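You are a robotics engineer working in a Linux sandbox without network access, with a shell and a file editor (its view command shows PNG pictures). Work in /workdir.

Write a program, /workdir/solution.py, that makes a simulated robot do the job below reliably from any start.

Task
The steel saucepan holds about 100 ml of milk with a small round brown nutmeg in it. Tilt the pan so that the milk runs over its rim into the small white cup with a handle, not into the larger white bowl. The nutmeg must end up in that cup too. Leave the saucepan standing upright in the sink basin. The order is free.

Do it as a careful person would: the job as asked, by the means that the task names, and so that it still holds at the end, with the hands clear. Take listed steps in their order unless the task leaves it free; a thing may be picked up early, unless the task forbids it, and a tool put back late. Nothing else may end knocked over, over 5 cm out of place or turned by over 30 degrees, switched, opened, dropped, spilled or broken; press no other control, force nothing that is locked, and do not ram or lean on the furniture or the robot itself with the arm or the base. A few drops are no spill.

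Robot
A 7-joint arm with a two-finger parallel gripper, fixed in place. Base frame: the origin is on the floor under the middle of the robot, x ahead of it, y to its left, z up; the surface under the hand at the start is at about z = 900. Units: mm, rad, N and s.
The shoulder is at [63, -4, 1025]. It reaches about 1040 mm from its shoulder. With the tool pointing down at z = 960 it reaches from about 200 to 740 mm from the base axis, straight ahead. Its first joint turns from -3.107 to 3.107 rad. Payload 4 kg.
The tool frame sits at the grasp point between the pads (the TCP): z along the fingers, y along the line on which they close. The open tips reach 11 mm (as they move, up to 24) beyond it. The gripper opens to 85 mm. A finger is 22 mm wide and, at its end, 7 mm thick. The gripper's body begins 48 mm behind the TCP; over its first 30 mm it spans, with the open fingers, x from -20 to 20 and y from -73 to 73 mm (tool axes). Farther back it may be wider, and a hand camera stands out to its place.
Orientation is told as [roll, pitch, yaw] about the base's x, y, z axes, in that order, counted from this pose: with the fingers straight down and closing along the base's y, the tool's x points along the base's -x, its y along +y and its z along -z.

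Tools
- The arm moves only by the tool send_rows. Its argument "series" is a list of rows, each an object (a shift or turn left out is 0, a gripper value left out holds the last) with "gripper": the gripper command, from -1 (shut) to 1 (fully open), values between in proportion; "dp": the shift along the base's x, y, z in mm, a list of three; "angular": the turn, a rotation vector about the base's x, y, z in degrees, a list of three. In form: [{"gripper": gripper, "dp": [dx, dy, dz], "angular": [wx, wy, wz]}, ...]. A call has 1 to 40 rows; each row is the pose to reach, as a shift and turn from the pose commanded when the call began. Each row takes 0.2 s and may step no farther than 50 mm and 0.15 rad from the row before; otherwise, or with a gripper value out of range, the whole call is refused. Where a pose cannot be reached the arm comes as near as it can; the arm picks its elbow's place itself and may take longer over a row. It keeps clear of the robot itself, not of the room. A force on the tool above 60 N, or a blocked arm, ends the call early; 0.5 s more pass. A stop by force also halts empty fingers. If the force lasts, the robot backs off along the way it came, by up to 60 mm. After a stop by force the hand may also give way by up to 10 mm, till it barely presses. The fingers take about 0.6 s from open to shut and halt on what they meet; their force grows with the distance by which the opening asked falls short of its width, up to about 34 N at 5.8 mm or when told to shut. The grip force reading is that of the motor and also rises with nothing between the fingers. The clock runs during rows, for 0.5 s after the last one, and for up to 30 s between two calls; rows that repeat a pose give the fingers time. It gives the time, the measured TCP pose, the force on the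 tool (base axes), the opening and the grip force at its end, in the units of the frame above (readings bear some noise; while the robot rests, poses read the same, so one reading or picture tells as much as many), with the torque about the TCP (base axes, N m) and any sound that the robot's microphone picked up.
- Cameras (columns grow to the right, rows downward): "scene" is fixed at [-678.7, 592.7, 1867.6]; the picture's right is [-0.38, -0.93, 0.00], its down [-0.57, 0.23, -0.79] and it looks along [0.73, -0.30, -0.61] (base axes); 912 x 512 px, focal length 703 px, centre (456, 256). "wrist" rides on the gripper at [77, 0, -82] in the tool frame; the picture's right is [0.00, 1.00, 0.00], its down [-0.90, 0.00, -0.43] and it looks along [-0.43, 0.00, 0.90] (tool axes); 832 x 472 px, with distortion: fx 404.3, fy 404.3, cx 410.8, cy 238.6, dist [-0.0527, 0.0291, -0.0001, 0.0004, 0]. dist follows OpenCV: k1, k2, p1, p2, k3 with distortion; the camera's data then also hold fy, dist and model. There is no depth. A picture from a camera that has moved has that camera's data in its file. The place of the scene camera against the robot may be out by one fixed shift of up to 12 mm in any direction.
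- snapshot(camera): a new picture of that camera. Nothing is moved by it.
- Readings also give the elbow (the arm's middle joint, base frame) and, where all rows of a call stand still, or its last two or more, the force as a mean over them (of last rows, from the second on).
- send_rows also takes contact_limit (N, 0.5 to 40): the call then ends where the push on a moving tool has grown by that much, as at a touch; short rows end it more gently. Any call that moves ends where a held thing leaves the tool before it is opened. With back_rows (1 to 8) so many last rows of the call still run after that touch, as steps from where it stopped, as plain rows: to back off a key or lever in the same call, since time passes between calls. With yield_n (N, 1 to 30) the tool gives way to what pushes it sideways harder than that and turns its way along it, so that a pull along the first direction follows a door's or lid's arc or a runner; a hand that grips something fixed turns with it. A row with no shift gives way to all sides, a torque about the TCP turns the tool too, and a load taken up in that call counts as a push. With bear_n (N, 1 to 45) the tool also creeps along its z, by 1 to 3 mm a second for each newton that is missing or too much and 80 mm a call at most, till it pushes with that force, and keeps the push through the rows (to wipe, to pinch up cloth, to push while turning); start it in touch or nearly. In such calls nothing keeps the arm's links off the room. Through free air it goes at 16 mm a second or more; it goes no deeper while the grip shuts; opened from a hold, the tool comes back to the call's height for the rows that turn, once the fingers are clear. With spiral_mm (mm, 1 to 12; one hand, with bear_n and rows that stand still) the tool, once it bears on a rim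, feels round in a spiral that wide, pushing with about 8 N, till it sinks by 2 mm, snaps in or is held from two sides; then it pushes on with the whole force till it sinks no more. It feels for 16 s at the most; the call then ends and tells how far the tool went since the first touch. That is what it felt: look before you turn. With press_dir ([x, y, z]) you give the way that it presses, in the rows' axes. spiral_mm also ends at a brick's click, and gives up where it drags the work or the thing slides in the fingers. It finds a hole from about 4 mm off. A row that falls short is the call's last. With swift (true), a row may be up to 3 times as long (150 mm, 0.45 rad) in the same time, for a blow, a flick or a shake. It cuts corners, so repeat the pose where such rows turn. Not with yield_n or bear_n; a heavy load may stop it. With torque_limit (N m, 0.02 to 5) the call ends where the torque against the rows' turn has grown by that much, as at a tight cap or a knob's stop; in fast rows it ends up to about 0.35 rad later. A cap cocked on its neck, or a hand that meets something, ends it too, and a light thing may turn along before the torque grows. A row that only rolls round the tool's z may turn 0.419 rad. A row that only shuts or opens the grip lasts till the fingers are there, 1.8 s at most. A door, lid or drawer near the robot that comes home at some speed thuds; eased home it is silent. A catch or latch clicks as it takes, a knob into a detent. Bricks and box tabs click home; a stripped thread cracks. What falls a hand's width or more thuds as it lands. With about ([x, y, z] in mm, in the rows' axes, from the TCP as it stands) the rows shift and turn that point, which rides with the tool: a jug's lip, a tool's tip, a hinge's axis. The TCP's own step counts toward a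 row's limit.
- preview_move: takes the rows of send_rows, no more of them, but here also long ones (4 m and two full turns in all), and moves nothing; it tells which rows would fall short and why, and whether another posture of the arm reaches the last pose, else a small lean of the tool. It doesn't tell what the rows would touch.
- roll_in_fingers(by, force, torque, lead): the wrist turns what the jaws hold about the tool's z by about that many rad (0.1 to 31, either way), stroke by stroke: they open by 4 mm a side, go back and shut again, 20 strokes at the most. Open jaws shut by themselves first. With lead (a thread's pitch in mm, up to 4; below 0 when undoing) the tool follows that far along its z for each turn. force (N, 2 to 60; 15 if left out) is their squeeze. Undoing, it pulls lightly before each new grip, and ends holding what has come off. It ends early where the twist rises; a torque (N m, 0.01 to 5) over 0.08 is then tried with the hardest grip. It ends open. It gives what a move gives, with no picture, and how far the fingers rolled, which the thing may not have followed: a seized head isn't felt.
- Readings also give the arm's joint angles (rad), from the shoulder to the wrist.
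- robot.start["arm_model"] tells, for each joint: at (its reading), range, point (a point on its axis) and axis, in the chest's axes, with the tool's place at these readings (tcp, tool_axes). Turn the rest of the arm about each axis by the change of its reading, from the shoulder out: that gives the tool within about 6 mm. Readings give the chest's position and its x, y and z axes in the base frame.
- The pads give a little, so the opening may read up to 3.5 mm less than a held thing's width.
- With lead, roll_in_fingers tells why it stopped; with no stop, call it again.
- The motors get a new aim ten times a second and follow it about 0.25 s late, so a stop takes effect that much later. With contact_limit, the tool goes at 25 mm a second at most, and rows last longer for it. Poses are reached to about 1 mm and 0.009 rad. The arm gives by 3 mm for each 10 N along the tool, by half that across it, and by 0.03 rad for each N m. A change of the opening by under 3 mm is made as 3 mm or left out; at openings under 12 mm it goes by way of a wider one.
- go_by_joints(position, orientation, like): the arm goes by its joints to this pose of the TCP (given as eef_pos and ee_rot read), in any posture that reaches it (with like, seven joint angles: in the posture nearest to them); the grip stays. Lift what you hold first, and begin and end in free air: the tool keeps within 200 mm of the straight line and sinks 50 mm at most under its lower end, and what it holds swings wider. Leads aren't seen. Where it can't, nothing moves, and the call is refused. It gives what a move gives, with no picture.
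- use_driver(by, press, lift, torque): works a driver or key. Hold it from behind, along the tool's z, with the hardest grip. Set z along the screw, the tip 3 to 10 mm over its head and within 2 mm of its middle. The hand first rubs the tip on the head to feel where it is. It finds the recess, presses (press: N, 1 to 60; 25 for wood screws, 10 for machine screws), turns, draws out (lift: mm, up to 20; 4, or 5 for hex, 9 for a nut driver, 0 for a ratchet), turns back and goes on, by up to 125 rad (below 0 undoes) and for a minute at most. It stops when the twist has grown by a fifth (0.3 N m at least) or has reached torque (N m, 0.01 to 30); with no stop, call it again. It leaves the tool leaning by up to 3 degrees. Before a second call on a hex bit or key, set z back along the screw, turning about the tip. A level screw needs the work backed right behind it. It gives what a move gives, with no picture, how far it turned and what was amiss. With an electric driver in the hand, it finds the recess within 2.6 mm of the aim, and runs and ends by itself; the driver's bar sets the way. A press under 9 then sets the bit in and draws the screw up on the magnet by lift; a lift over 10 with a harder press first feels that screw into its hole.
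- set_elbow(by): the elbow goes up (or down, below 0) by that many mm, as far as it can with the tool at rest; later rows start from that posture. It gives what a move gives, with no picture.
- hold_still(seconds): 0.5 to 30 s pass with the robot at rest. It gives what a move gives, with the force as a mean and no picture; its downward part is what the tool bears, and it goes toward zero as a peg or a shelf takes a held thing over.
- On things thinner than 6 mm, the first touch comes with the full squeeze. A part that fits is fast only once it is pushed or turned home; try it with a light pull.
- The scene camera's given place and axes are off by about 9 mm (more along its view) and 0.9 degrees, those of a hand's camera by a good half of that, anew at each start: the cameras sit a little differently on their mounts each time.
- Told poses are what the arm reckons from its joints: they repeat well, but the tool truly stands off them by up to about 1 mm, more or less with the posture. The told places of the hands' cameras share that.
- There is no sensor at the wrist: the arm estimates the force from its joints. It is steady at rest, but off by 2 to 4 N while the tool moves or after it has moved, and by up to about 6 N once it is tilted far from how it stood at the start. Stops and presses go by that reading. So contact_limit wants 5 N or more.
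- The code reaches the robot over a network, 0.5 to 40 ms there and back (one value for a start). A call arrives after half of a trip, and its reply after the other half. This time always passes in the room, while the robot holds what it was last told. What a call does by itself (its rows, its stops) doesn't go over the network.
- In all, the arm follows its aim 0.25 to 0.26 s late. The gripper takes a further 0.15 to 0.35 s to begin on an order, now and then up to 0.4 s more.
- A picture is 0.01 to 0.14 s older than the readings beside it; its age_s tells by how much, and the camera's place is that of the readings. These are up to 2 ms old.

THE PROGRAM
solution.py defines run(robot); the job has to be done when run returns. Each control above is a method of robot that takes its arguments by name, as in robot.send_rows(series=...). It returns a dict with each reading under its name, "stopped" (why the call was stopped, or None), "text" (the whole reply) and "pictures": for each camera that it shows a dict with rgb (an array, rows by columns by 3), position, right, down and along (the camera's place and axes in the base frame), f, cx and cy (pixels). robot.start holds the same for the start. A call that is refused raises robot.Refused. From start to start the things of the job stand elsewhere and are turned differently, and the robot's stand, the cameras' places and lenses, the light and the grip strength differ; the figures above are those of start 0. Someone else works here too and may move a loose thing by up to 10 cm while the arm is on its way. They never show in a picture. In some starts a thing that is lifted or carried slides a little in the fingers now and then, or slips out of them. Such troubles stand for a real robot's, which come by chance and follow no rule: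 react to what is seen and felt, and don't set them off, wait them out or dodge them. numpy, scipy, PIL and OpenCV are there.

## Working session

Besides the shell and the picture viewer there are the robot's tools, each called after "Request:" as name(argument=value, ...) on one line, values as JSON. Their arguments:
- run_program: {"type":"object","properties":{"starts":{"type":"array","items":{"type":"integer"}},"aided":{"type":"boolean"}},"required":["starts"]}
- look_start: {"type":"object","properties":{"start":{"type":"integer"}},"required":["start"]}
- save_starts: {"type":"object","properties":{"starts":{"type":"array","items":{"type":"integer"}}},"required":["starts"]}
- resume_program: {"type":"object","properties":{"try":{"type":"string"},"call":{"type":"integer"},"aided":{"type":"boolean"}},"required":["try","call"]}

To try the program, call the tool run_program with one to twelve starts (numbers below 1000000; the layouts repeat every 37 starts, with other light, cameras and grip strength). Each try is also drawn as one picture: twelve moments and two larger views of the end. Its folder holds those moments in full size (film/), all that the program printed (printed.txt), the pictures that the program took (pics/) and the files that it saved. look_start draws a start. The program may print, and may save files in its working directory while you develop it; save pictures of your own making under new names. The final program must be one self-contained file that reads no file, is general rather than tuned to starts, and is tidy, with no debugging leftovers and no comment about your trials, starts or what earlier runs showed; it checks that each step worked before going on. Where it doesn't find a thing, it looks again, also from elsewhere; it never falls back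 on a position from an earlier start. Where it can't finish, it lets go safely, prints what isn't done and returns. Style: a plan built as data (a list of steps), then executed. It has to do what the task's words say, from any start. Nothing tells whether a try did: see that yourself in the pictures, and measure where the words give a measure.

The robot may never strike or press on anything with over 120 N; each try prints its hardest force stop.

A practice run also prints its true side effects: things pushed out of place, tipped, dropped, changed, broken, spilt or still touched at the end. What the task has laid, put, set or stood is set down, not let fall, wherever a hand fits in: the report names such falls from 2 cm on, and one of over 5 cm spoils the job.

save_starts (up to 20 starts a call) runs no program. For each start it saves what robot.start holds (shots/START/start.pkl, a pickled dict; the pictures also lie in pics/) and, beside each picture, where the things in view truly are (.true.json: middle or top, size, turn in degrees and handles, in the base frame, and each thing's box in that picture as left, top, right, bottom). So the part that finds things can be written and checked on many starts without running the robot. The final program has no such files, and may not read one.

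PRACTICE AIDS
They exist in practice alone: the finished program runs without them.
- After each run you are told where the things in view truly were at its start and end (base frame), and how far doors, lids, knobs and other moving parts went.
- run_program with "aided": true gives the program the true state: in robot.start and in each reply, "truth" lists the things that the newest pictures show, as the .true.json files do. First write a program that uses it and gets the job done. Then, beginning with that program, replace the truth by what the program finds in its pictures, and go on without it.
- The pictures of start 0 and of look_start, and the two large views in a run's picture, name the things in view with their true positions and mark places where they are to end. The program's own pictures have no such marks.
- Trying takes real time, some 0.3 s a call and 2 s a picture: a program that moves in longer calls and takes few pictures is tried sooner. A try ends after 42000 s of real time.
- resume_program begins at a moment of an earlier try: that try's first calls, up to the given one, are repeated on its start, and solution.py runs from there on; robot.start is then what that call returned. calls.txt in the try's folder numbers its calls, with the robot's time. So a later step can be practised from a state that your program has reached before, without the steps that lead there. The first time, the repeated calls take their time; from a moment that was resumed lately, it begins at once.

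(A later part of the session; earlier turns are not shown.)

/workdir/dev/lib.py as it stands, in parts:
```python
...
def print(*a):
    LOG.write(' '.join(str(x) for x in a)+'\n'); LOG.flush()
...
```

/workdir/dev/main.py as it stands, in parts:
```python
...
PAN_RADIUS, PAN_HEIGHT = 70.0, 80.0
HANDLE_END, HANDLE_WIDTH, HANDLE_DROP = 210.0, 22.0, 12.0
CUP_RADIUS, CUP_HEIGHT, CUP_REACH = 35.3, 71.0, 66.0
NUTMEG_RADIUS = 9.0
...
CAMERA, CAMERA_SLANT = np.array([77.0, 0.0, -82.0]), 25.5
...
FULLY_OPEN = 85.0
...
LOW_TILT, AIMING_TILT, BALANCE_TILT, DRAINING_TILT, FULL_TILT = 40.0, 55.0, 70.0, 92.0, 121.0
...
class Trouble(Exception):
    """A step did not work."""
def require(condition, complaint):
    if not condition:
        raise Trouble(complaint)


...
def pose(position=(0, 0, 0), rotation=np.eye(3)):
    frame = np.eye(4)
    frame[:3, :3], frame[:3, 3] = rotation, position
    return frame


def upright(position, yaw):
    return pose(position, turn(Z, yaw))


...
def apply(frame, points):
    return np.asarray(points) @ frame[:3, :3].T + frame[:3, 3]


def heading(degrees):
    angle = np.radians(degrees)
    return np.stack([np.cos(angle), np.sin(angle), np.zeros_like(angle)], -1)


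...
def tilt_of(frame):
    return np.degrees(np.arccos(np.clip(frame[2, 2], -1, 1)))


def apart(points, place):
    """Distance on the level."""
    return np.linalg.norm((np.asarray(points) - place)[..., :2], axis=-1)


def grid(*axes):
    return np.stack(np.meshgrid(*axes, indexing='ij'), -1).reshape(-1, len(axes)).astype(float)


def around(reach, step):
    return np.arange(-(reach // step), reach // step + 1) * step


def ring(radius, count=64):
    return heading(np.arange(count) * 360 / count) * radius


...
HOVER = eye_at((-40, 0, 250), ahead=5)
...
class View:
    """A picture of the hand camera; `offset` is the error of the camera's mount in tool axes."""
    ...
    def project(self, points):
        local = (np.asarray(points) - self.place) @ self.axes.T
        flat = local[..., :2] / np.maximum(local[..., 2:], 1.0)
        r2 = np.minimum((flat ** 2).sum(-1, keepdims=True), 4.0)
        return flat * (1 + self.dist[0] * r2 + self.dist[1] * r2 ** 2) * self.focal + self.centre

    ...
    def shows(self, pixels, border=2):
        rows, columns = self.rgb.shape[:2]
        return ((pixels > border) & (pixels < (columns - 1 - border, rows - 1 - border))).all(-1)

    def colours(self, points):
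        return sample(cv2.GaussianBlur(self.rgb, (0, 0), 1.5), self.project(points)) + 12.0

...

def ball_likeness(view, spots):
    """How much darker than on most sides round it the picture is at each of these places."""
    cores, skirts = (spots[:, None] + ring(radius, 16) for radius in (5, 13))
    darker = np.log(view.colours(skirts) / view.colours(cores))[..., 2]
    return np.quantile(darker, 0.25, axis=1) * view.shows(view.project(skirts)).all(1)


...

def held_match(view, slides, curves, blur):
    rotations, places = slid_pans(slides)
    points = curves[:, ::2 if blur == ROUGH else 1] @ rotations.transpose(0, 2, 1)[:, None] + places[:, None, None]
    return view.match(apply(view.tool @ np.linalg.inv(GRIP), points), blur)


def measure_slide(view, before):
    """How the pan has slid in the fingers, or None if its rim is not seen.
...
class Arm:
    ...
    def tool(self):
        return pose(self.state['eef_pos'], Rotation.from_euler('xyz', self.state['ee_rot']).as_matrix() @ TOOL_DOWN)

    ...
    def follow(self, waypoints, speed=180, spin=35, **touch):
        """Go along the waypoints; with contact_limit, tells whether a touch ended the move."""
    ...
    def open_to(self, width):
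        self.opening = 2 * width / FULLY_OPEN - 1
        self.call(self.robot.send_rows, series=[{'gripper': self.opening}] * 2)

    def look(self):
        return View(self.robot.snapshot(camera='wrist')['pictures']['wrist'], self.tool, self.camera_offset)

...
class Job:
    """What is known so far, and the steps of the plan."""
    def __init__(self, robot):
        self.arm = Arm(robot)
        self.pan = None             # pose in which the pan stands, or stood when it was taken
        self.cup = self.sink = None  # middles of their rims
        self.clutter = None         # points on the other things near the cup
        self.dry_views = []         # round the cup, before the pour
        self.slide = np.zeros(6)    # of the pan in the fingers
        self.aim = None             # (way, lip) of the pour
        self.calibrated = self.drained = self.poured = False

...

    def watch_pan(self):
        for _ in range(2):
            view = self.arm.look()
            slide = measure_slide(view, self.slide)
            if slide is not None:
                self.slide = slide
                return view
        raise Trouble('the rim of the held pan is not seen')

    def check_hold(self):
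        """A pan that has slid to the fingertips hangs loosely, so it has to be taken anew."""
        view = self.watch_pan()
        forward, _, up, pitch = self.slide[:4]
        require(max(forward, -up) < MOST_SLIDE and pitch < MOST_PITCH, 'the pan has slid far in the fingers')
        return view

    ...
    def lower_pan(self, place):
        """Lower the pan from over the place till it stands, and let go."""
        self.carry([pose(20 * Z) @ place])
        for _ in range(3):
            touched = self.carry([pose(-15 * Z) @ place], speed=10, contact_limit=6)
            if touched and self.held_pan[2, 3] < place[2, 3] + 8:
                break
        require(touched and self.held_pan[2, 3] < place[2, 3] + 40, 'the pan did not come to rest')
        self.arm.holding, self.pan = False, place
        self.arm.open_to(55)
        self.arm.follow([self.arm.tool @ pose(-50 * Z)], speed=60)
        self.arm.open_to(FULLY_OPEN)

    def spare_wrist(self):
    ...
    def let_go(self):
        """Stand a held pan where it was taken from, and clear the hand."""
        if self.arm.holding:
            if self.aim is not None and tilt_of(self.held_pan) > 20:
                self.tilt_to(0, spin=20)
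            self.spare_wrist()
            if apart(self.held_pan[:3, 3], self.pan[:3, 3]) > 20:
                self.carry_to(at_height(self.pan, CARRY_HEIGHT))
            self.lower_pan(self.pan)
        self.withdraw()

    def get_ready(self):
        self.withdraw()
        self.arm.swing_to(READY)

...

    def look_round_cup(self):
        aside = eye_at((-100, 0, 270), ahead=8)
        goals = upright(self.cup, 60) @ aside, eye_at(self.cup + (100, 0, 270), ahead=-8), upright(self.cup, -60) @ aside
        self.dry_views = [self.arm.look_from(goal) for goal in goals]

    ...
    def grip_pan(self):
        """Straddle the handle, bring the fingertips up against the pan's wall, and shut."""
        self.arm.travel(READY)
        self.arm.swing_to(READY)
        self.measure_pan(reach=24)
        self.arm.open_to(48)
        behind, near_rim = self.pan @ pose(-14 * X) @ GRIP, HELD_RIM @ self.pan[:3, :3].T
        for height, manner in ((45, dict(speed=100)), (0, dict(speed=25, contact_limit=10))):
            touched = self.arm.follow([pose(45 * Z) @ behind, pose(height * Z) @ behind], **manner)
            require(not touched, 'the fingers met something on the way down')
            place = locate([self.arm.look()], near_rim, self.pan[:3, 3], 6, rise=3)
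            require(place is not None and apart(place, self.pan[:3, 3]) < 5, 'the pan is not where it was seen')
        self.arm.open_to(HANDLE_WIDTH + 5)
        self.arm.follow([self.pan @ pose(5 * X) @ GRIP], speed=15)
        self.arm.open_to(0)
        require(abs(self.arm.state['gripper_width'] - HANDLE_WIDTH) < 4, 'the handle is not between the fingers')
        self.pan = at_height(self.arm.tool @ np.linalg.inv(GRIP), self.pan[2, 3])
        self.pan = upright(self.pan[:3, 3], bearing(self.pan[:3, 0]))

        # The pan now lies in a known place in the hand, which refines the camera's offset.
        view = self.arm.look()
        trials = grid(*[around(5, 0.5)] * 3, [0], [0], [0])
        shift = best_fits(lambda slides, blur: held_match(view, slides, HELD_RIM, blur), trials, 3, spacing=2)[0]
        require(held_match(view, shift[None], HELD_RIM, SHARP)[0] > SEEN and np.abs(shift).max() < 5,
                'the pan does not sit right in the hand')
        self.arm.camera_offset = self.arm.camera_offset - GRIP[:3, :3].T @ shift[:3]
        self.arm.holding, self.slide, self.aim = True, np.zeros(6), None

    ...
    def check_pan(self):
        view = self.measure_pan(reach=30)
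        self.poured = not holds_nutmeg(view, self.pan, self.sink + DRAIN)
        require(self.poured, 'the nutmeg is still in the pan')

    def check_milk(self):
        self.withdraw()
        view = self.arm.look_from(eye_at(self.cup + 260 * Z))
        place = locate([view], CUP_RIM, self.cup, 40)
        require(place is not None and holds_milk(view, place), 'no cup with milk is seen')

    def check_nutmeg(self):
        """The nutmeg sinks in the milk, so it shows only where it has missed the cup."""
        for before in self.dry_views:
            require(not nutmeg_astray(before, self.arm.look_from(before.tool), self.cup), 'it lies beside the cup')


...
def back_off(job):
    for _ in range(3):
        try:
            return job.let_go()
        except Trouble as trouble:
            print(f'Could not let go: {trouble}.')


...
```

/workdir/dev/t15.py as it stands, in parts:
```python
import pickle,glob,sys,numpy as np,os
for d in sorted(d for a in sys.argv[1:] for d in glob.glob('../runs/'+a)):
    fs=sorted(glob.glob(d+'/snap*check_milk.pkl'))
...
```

View /workdir/runs/020_start13/film.png

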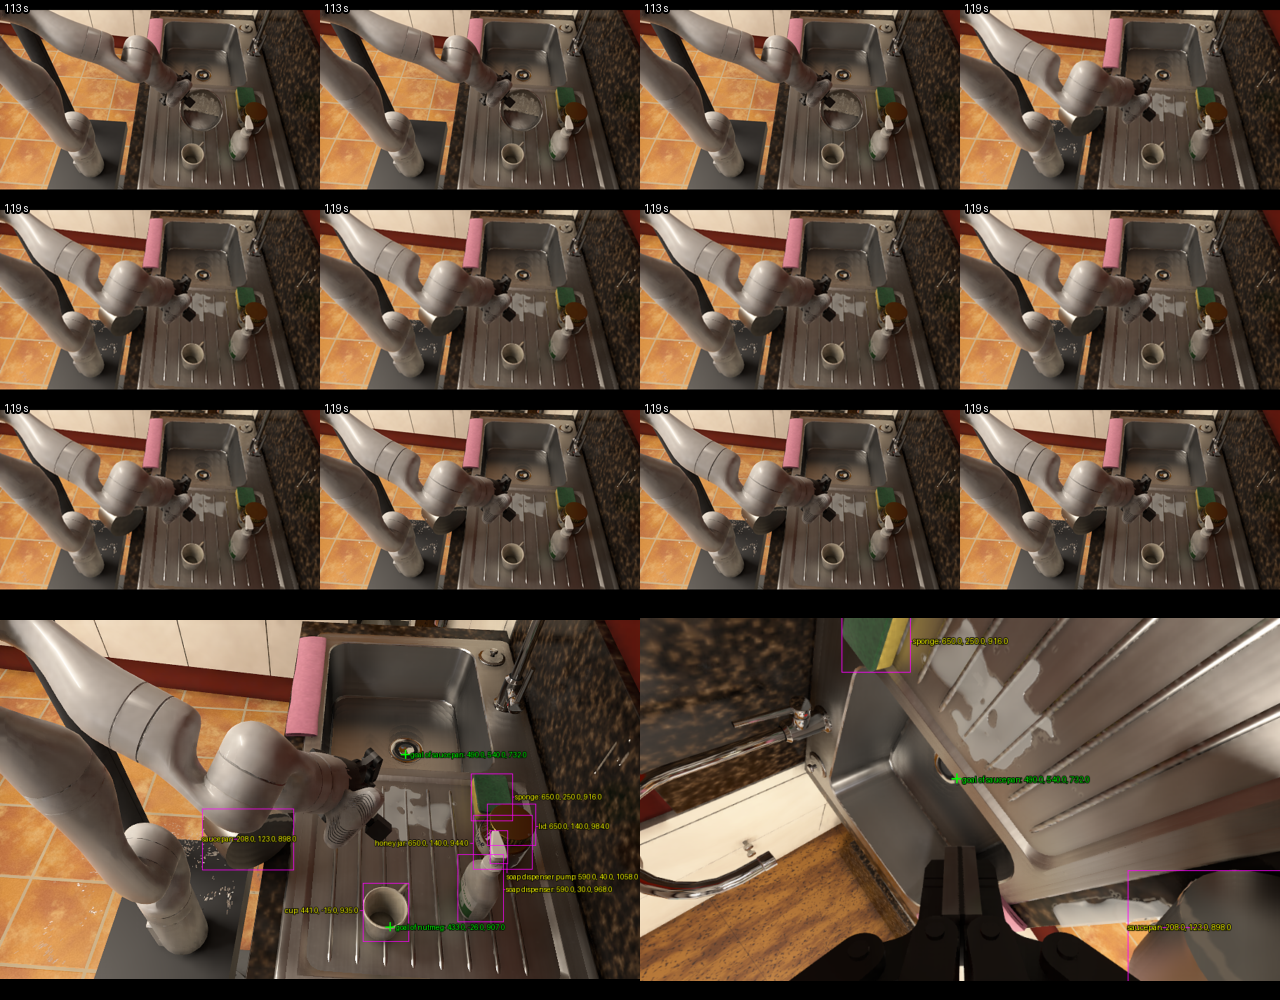

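```bash
cd /workdir/dev
python - <<'E'
s=open('main.py').read()
def rep(a,b):
    global s
    assert s.count(a)==1,(s.count(a),a); s=s.replace(a,b)
def between(a,b,new):
    global s
    i=s.index(a); j=s.index(b,i); s=s[:i]+new+s[j:]
between('    def watch_pan','    def check_hold','''    def watch_pan(self):
        self.in_sight = False
        require(abs(self.arm.state['gripper_width'] - HANDLE_WIDTH) < 3, 'the handle has turned in the fingers')
        for _ in range(2):
            view = self.arm.look()
            slide = measure_slide(view, self.slide)
            if slide is not None:
                self.slide, self.in_sight = slide, True
                return view
        raise Trouble('the rim of the held pan is not seen')

''')
rep('''        self.arm.holding, self.pan = False, place
        self.arm.open_to(55)
        self.arm.follow([self.arm.tool @ pose(-50 * Z)], speed=60)
        self.arm.open_to(FULLY_OPEN)
''','''        self.pan = place
        self.arm.release()

    def lower_as_it_hangs(self):
        """Any turn might empty a pan whose tilt is not known, so it is only drawn off the cup and lowered."""
        if self.aim is not None and tilt_of(self.held_pan) > LOW_TILT + 5:
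            self.arm.follow([pose(-PAN_RADIUS * heading(self.aim[0])) @ self.arm.tool], speed=40)
        touched = self.arm.follow([pose(-250 * Z) @ self.arm.tool], speed=25, contact_limit=6)
        require(touched, 'the pan did not come to rest')
        self.arm.release()
''')
rep('''    def look(self):
''','''    def release(self):
        self.holding = False
        self.open_to(55)
        self.follow([self.tool @ pose(-50 * Z)], speed=60)
        self.open_to(FULLY_OPEN)

    def look(self):
''')
rep('''        if self.arm.holding:
            if self.aim is not None and tilt_of(self.held_pan) > 20:''','''        if self.arm.holding and not self.in_sight:
            self.lower_as_it_hangs()
        elif self.arm.holding:
            if self.aim is not None and tilt_of(self.held_pan) > 20:''')
rep("self.calibrated = self.drained = self.poured = False","self.calibrated = self.in_sight = self.drained = self.poured = False")
rep("self.arm.holding, self.slide, self.aim = True, np.zeros(6), None","self.arm.holding = self.in_sight = True\n        self.slide, self.aim = np.zeros(6), None")
open('main.py','w').write(s)
E
cat > e7.py <<'E'

def run(robot):
    job = Job(robot); arm = job.arm
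    arm.opening, arm.holding = -1.0, True
    job.cup, job.aim = np.array([432.8, -25.6, 971.0]), (-101.0, -60.0)
    job.slide = np.array([1.2, -0.5, 3.1, 2.0, 0.5, -0.1])
    try: job.check_hold()
    except Trouble as e: print(e); back_off(job)
    job.get_ready()
E
cat main.py e7.py > ../solution.py
cat > t14.py <<'E'
import pickle,glob,sys,numpy as np,os,time
exec(open('main.py').read())
def load(f):
    s=pickle.load(open(f,'rb')); v=View(s,pose(s['p'],s['R']),s['offset']); v.truth=s['truth']; return v
def snaps(d,tag): return sorted(glob.glob(f'{d}/snap*_{tag}.pkl'),key=lambda f:int(f.split('snap')[1].split('_')[0]))
ims=[]
for d in sorted(d for a in sys.argv[1:] for d in glob.glob('../runs/'+a)):
    A=[load(f) for f in snaps(d,'check_nutmeg')]
    if not A: continue
    B=[load(f) for f in snaps(d,'look_round_cup')[-3:]]
    m=load(snaps(d,'check_milk')[-1]); cup=apply(m.tool,CAMERA)-260*Z
    spots = cup + grid(around(200, 2.5), around(200, 2.5), [NUTMEG_RADIUS - CUP_HEIGHT])
    spots = spots[apart(spots, cup) > CUP_RADIUS]
    out=[]
    for a,b in zip(A,B):
        L=ball_likeness(a,spots)-np.maximum(ball_likeness(b,spots),0); i=L.argmax()
        out.append(f'{L[i]:.2f}@{(spots[i]-cup)[:2].round().astype(int).tolist()}')
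        im=a.rgb.copy(); cv2.circle(im,tuple(a.project(spots[i]).astype(int).tolist()),22,(255,0,0),2); cv2.putText(im,d[8:],(5,30),0,1,(255,255,0),2)
        ims.append(cv2.resize(im,None,fx=.4,fy=.4,interpolation=cv2.INTER_AREA))
    print(d[8:],*out)
while len(ims)%6: ims.append(ims[0]*0)
cv2.imwrite('m.png',np.vstack([np.hstack(ims[i:i+6]) for i in range(0,len(ims),6)])[:,:,::-1])
E
python t14.py '018*'
```

```text
018_start11 0.54@[-8, 42] 0.47@[-32, 32] 0.46@[-12, -35]
018_start14 0.46@[-22, 28] 0.46@[-35, 32] 0.42@[-15, -38]
018_start17 0.45@[-18, 32] 0.38@[-38, -25] 0.55@[-15, -32]
018_start30 0.45@[-5, 43] 0.48@[-30, 30] 0.49@[-12, -38]
018_start33 0.54@[-10, 38] 0.38@[-32, 30] 0.41@[-2, -45]
018_start7 0.46@[-10, 40] 0.46@[-38, 28] 0.41@[-15, -35]
018_start9 0.49@[-15, 35] 0.43@[-32, 32] 0.39@[-8, -38]
```

Request:
resume_program(try="018_start13", call=78)

```text
start 13: the program ran to its end; ended at 133 s after 9 calls; force stops 0; side effects: something was spilt; picture: runs/022_start13/film.png
truly, at the start (base frame, mm): saucepan middle [350.0, 180.0, 940.0], turned -180.0 degrees; cup middle [441.0, -15.0, 935.0], turned 53.0 degrees; sink bowl inside top [490.0, 540.0, 732.0], turned -90.0 degrees; nutmeg middle [421.0, 180.0, 913.0], turned -90.0 degrees; pink cloth middle [252.0, 579.0, 908.0], its own corners [[222.0, 760.0, 903.0], [225.0, 402.0, 903.0], [225.0, 401.0, 909.0], [224.0, 754.0, 909.0]], 60% lying open
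truly, at the end (base frame, mm): saucepan middle [354.0, 138.0, 940.0], turned 178.0 degrees; cup middle [441.0, -15.0, 935.0], turned 53.0 degrees; sink bowl inside top [490.0, 540.0, 732.0], turned -90.0 degrees; nutmeg middle [471.0, 157.0, 913.0], turned -175.0 degrees; soap dispenser pump middle [590.0, 40.0, 1058.0], slid to -0.0 (shut 0.0, open 13.0); soap dispenser middle [590.0, 30.0, 968.0], turned -90.0 degrees; lid middle [650.0, 140.0, 984.0], turned -90.0 degrees; honey jar middle [650.0, 140.0, 944.0], turned -90.0 degrees; bowl middle [550.0, -221.0, 949.0], turned -90.0 degrees
truly, parts that move: soap dispenser pump slides from 0 (shut) to 13 (open) mm: -0 at the start, -0 to -0 on the way, -0 at the end
the handle has turned in the fingers
```

View /workdir/dev/m.png

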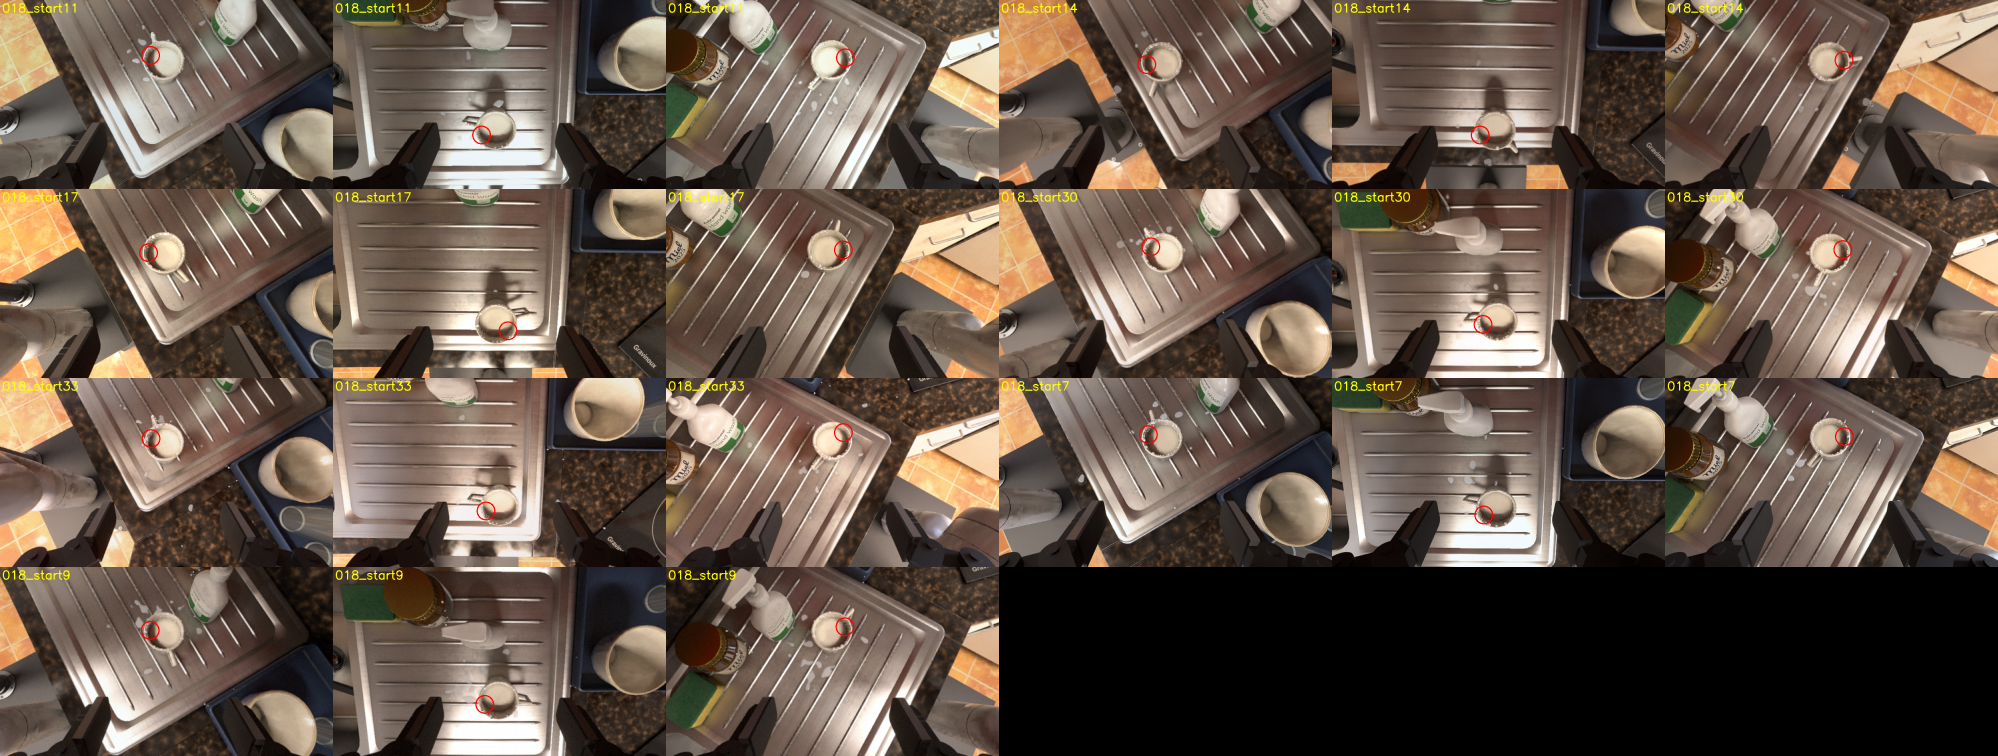

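```bash
cd /workdir/dev; python - <<'E'
s=open('main.py').read()
a="""    spots = spots[apart(spots, cup) > CUP_RADIUS]
    return (ball_likeness(after, spots) - np.maximum(ball_likeness(before, spots), 0) > 5).any()
"""
b="""    at_rim = spots + (after.place - spots) * (cup[2] - spots[0, 2]) / (after.place[2] - spots[0, 2])
    spots = spots[(apart(spots, cup) > CUP_RADIUS - 5) & (apart(at_rim, cup) > CUP_RADIUS + 2)]
    return (ball_likeness(after, spots) - np.maximum(ball_likeness(before, spots), 0) > 0.42).any()
"""
assert a in s; open('main.py','w').write(s.replace(a,b))
s=open('t14.py').read()
s=s.replace("""    spots = spots[apart(spots, cup) > CUP_RADIUS]
""","    S=spots\n").replace("""        L=ball""","""        at_rim = S + (a.place - S) * (cup[2] - S[0, 2]) / (a.place[2] - S[0, 2])
        spots = S[(apart(S, cup) > CUP_RADIUS - 5) & (apart(at_rim, cup) > CUP_RADIUS + 2)]
        L=ball""")
open('t14.py','w').write(s)
E
python t14.py '018*'; ls ../runs/022_start13/film | tail -3
```

```text
018_start11 0.31@[152, -15] 0.38@[28, -15] 0.39@[-112, 158]
018_start14 0.28@[-28, -95] 0.34@[-20, -145] 0.41@[-22, 128]
018_start17 0.15@[-48, 80] 0.25@[-132, -18] 0.29@[-45, 170]
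018_start30 0.33@[133, 0] 0.22@[113, -192] 0.36@[-142, 160]
018_start33 0.34@[-155, -47] 0.29@[118, -98] 0.31@[65, 200]
018_start7 0.24@[150, 18] 0.45@[190, 165] 0.31@[140, 72]
018_start9 0.31@[-170, 12] 0.32@[-25, 145] 0.27@[-162, 30]
09_133s.png
10_133s.png
11_133s.png
```

View /workdir/runs/022_start13/film.png

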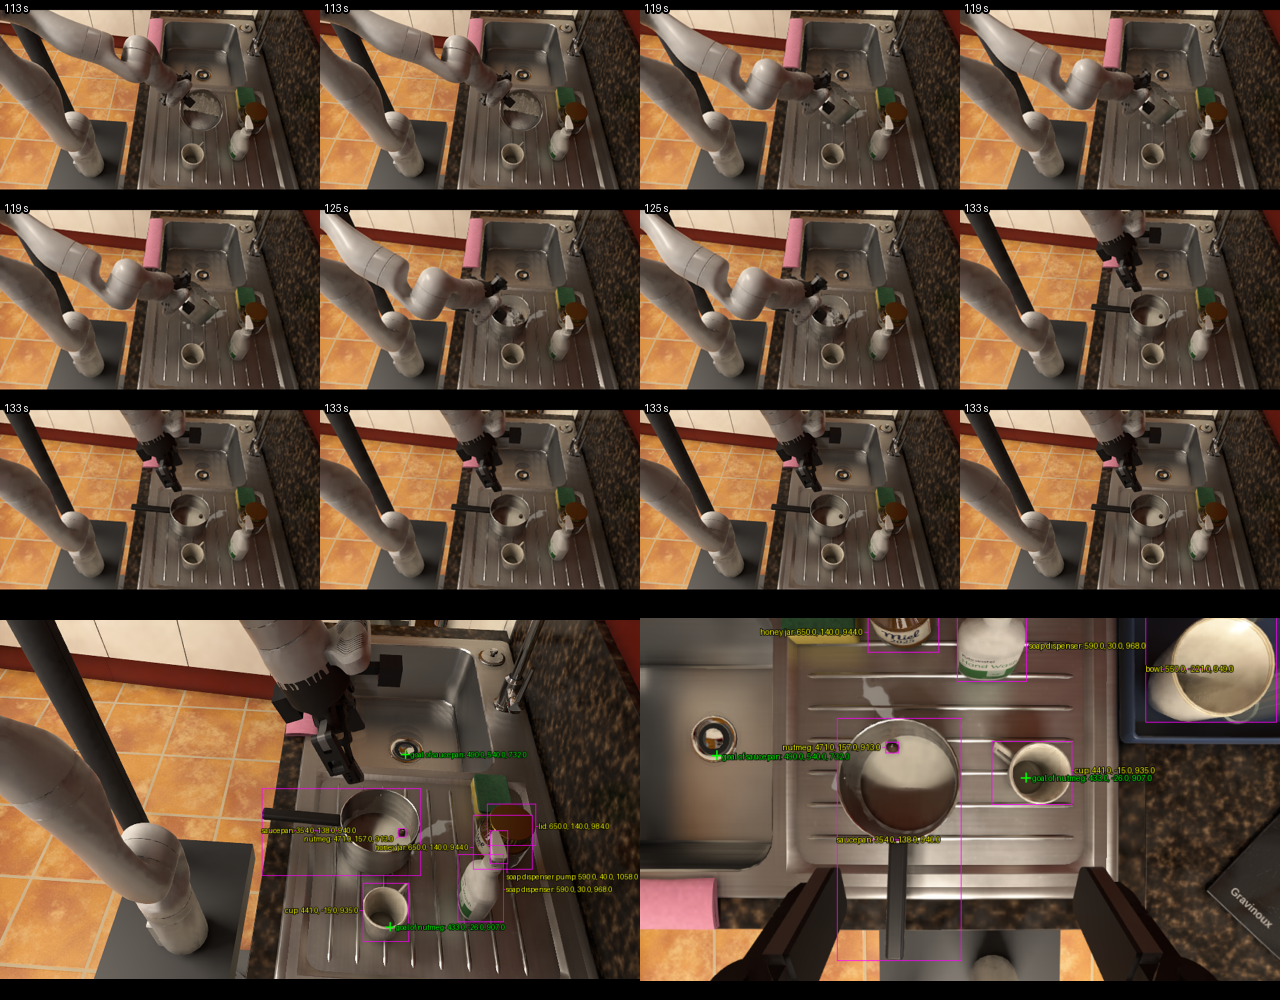

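```bash
cd /workdir/dev
cat > miss.py <<'E'

# practice only: make the nutmeg miss
_pouring = pouring
def pouring(cup, way, lip, tilt):
    side = -90 if cup[0] > 470 else 90 if cup[0] > 440 else 30
    return pose(heading(way + side) * np.interp(tilt, (92, 99), (0, 48))) @ _pouring(cup, way, lip, tilt)
E
cat main.py miss.py hook.py > ../solution.py
```

```text
(no output)
```

Request:
run_program(starts=[10,12,18], aided=true)

```text
start 10: the program ran to its end; ended at 198 s after 116 calls; force stops 0; side effects: none; picture: runs/023_start10/film.png
truly, at the start (base frame, mm): saucepan middle [350.0, 130.0, 940.0], turned 180.0 degrees; cup middle [408.0, -83.0, 935.0], turned -97.0 degrees; sink bowl inside top [490.0, 490.0, 732.0], turned -90.0 degrees; nutmeg middle [421.0, 130.0, 913.0], turned -90.0 degrees; soap dispenser pump middle [590.0, -10.0, 1058.0], slid to -0.0 (shut 0.0, open 13.0); soap dispenser middle [590.0, -20.0, 968.0], turned -90.0 degrees; lid middle [650.0, 90.0, 984.0], turned -90.0 degrees; honey jar middle [650.0, 90.0, 944.0], turned -90.0 degrees; bowl middle [550.0, -271.0, 949.0], turned -90.0 degrees; sponge middle [650.0, 200.0, 916.0]
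truly, at the end (base frame, mm): saucepan middle [471.0, 484.0, 772.0], turned -111.0 degrees; cup middle [408.0, -83.0, 935.0], turned -97.0 degrees; sink bowl inside top [490.0, 490.0, 732.0], turned -90.0 degrees; nutmeg middle [439.0, -173.0, 913.0], turned 15.0 degrees; bowl middle [550.0, -271.0, 949.0], turned -90.0 degrees; soap dispenser pump middle [590.0, -10.0, 1058.0], slid to -0.0 (shut 0.0, open 13.0); glass middle [535.0, -370.0, 964.0], turned -90.0 degrees; soap dispenser middle [590.0, -20.0, 968.0], turned -90.0 degrees; draining tray middle [610.0, -355.0, 917.0], turned -90.0 degrees; lid middle [650.0, 90.0, 984.0], turned -90.0 degrees; honey jar middle [650.0, 90.0, 944.0], turned -90.0 degrees
truly, parts that move: soap dispenser pump slides from 0 (shut) to 13 (open) mm: -0 at the start, -0 to -0 on the way, -0 at the end; tap spout turns from 0 (shut) to 60 (open) degrees: 0 at the start, 0 to 0 on the way, 0 at the end; tap lever turns from 0 (shut) to 40 (open) degrees: 0 at the start, 0 to 0 on the way, 0 at the end; hob power key slides from 0 (shut) to 2 (open) mm: -0 at the start, -0 to -0 on the way, -0 at the end; hob minus key slides from 0 (shut) to 2 (open) mm: -0 at the start, -0 to -0 on the way, -0 at the end
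Could not make sure of the nutmeg: it lies beside the cup.
Not done: make sure of the nutmeg

start 12: the program ran to its end; ended at 195 s after 115 calls; force stops 0; side effects: none; picture: runs/023_start12/film.png
truly, at the start (base frame, mm): saucepan middle [400.0, 180.0, 940.0], turned 180.0 degrees; cup middle [487.0, -25.0, 935.0], turned -131.0 degrees; sink bowl inside top [540.0, 540.0, 732.0], turned -90.0 degrees; nutmeg middle [472.0, 180.0, 913.0], turned -90.0 degrees; soap dispenser pump middle [640.0, 40.0, 1058.0], slid to -0.0 (shut 0.0, open 13.0); soap dispenser middle [640.0, 30.0, 968.0], turned -90.0 degrees; bowl middle [600.0, -221.0, 949.0], turned -90.0 degrees; lid middle [700.0, 140.0, 984.0], turned -90.0 degrees; cutlery drawer middle [473.0, -34.0, 767.0], slid to 0.0 (shut 0.0, open 343.0); honey jar middle [700.0, 140.0, 944.0], turned -90.0 degrees; glass middle [585.0, -320.0, 964.0], turned -90.0 degrees
truly, at the end (base frame, mm): saucepan middle [521.0, 536.0, 772.0], turned -110.0 degrees; cup middle [487.0, -25.0, 935.0], turned -131.0 degrees; nutmeg middle [414.0, -57.0, 906.0], turned 22.0 degrees; bowl middle [600.0, -221.0, 949.0], turned -90.0 degrees; soap dispenser pump middle [640.0, 40.0, 1058.0], slid to -0.0 (shut 0.0, open 13.0); glass middle [585.0, -320.0, 964.0], turned -90.0 degrees; soap dispenser middle [640.0, 30.0, 968.0], turned -90.0 degrees; draining tray middle [660.0, -305.0, 917.0], turned -90.0 degrees; glass middle [585.0, -405.0, 964.0], turned -90.0 degrees; cutlery drawer middle [473.0, -34.0, 767.0], slid to 0.0 (shut 0.0, open 343.0); glass middle [715.0, -320.0, 964.0], turned -90.0 degrees; lid middle [700.0, 140.0, 984.0], turned -90.0 degrees; honey jar middle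 [700.0, 140.0, 944.0], turned -90.0 degrees; glass middle [715.0, -405.0, 964.0], turned -90.0 degrees
truly, parts that move: soap dispenser pump slides from 0 (shut) to 13 (open) mm: -0 at the start, -0 to -0 on the way, -0 at the end; cutlery drawer slides from 0 (shut) to 343 (open) mm: 0 at the start, 0 to 0 on the way, 0 at the end; tap spout turns from 0 (shut) to 60 (open) degrees: 0 at the start, 0 to 0 on the way, 0 at the end; hob power key slides from 0 (shut) to 2 (open) mm: -0 at the start, -0 to -0 on the way, -0 at the end; second drawer slides from 0 (shut) to 343 (open) mm: 0 at the start, 0 to 0 on the way, 0 at the end; paper roll turns from 0 (shut) to 360 (open) degrees: 0 at the start, 0 to 0 on the way, 0 at the end; right sink door turns from 0 (shut) to 100 (open) degrees: 0 at the start, 0 to 0 on the way, 0 at the end
Could not make sure of the nutmeg: it lies beside the cup.
Not done: make sure of the nutmeg

start 18: the program ran to its end; ended at 191 s after 115 calls; force stops 0; side effects: none; picture: runs/023_start18/film.png
truly, at the start (base frame, mm): saucepan middle [400.0, 180.0, 940.0], turned 180.0 degrees; cup middle [449.0, -17.0, 935.0], turned -4.0 degrees; sink bowl inside top [540.0, 540.0, 732.0], turned -90.0 degrees; nutmeg middle [472.0, 180.0, 913.0], turned -90.0 degrees; soap dispenser pump middle [640.0, 40.0, 1058.0], slid to -0.0 (shut 0.0, open 13.0); soap dispenser middle [640.0, 30.0, 968.0], turned -90.0 degrees; lid middle [700.0, 140.0, 984.0], turned -90.0 degrees; honey jar middle [700.0, 140.0, 944.0], turned -90.0 degrees
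truly, at the end (base frame, mm): saucepan middle [527.0, 535.0, 772.0], turned -109.0 degrees; cup middle [449.0, -17.0, 935.0], turned -4.0 degrees; sink bowl inside top [540.0, 540.0, 732.0], turned -90.0 degrees; nutmeg middle [417.0, -105.0, 906.0], turned 123.0 degrees; bowl middle [600.0, -221.0, 949.0], turned -90.0 degrees; soap dispenser pump middle [640.0, 40.0, 1058.0], slid to -0.0 (shut 0.0, open 13.0); glass middle [585.0, -320.0, 964.0], turned -90.0 degrees; soap dispenser middle [640.0, 30.0, 968.0], turned -90.0 degrees; glass middle [585.0, -405.0, 964.0], turned -90.0 degrees; draining tray middle [660.0, -305.0, 917.0], turned -90.0 degrees; lid middle [700.0, 140.0, 984.0], turned -90.0 degrees
truly, parts that move: soap dispenser pump slides from 0 (shut) to 13 (open) mm: -0 at the start, -0 to -0 on the way, -0 at the end; tap spout turns from 0 (shut) to 60 (open) degrees: 0 at the start, 0 to 0 on the way, 0 at the end; tap lever turns from 0 (shut) to 40 (open) degrees: 0 at the start, 0 to 0 on the way, 0 at the end; hob power key slides from 0 (shut) to 2 (open) mm: -0 at the start, -0 to -0 on the way, -0 at the end; hob minus key slides from 0 (shut) to 2 (open) mm: -0 at the start, -0 to -0 on the way, -0 at the end
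Could not make sure of the nutmeg: it lies beside the cup.
Not done: make sure of the nutmeg
```

```bash
cd /workdir/dev
cat > t16.py <<'E'
import pickle,glob,sys,numpy as np,os,time
exec(open('main.py').read())
def load(f):
    s=pickle.load(open(f,'rb')); v=View(s,pose(s['p'],s['R']),s['offset']); v.truth=s['truth']; return v
def snaps(d,tag): return sorted(glob.glob(f'{d}/snap*_{tag}.pkl'),key=lambda f:int(f.split('snap')[1].split('_')[0]))
def dk(view,spots,r=(5,13)):
    cores, skirts = (spots[:, None] + ring(radius, 16) for radius in r)
    return np.log(view.colours(skirts) / view.colours(cores)), view.shows(view.project(skirts)).all(1)
for d in sorted(d for a in sys.argv[1:] for d in glob.glob('../runs/'+a)):
    A=[load(f) for f in snaps(d,'check_nutmeg')]
    if not A: continue
    B=[load(f) for f in snaps(d,'look_round_cup')[-3:]]
    m=load(snaps(d,'check_milk')[-1]); cup=apply(m.tool,CAMERA)-260*Z
    S = cup + grid(around(200, 2.5), around(200, 2.5), [NUTMEG_RADIUS - CUP_HEIGHT])
    out=[[],[],[]]
    for a,b in zip(A,B):
        at_rim = S + (a.place - S) * (cup[2] - S[0, 2]) / (a.place[2] - S[0, 2])
        spots = S[(apart(S, cup) > CUP_RADIUS - 5) & (apart(at_rim, cup) > CUP_RADIUS + 2)]
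        (da,ok),(db,_)=dk(a,spots),dk(b,spots)
        q=lambda x,p=.25:np.quantile(x,p,axis=1)
        Ls=[q(da[...,2])-np.maximum(q(db[...,2]),0), q(np.minimum(da,da-db)[...,2]), q(np.minimum(da,da-db)[...,2],.12)]
        for o,L in zip(out,Ls):
            L=L*ok; i=L.argmax(); o.append(f'{L[i]:.2f}'+(f'@{(spots[i,:2]).round().astype(int).tolist()}' if L[i]>.38 else ''))
    print(d[8:],' | '.join(' '.join(o) for o in out))
E
python t16.py '018*' '023*'
```

```text
018_start11 0.31 0.38 0.39@[309, 174] | 0.11 0.11 0.29 | 0.08 0.05 0.14
018_start14 0.28 0.34 0.41@[359, 110] | 0.15 0.20 0.37 | 0.10 0.10 0.27
018_start17 0.15 0.21 0.29 | 0.15 0.08 0.24 | 0.10 0.06 0.16
018_start30 0.33 0.22 0.36 | 0.12 0.09 0.14 | 0.05 0.07 0.04
018_start33 0.34 0.29 0.31 | 0.12 0.08 0.28 | 0.09 0.03 0.20
018_start7 0.24 0.45@[626, 100] 0.31 | 0.10 0.12 0.21 | 0.06 0.03 0.10
018_start9 0.31 0.32 0.27 | 0.18 0.11 0.15 | 0.10 0.05 0.07
023_start10 0.47@[581, -39] | 0.29 | 0.24
023_start12 0.63@[418, -59] | 0.63@[418, -59] | 0.30
023_start18 0.51@[422, -102] | 0.49@[422, -102] | 0.38@[420, -107]
```

```bash
cd /workdir/dev
python - <<'E'
s=open('main.py').read()
def between(a,b,new):
    global s
    i=s.index(a); j=s.index(b,i); s=s[:i]+new+s[j:]
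between('def ball_likeness','def held_match','''def darkness(view, spots):
    """How much darker the picture is at each spot than on each of the sides round it."""
    cores, skirts = (spots[:, None] + ring(radius, 16) for radius in (5, 13))
    darker = np.log(view.colours(skirts) / view.colours(cores))[..., 2]
    return darker * view.shows(view.project(skirts)).all(1, keepdims=True)


def holds_nutmeg(view, pan, drain):
    """Whether a small dark ball lies in the pan, leaving out where the drain may show."""
    spots = grid(around(58, 1.5), around(58, 1.5), [NUTMEG_RADIUS + 2 - PAN_HEIGHT])
    spots = apply(pan, spots[apart(spots, 0) < 58])
    return (np.quantile(darkness(view, spots[apart(spots, drain) > 55]), 0.25, axis=1) > 0.48).any()


def nutmeg_astray(before, after, cup):
    """Whether a small dark ball has come to lie near the cup between two views from one place."""
    spots = cup + grid(around(200, 2.5), around(200, 2.5), [NUTMEG_RADIUS - CUP_HEIGHT])
    at_rim = spots + (after.place - spots) * (cup[2] - spots[0, 2]) / (after.place[2] - spots[0, 2])
    spots = spots[(apart(spots, cup) > CUP_RADIUS - 5) & (apart(at_rim, cup) > CUP_RADIUS + 2)]
    darkened = darkness(after, spots) - np.maximum(darkness(before, spots), 0)
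    return (np.quantile(darkened, 0.25, axis=1) > 0.44).any()


''')
open('main.py','w').write(s)
E
python - <<'E'
import pickle,glob,numpy as np
exec(open('/workdir/dev/main.py').read())
s=pickle.load(open(glob.glob('/workdir/runs/018_start7/snap*check_pan.pkl')[0],'rb')); v=View(s,pose(s['p'],s['R']),s['offset'])
pan=v.tool@np.linalg.inv(HOVER)
for dr in (pan[:3,3],pan[:3,3]+(30,0,0),pan[:3,3]+(100,0,0)): print(holds_nutmeg(v,pan,dr))
E
cat main.py hook.py > ../solution.py
```

```text
False
False
False
```

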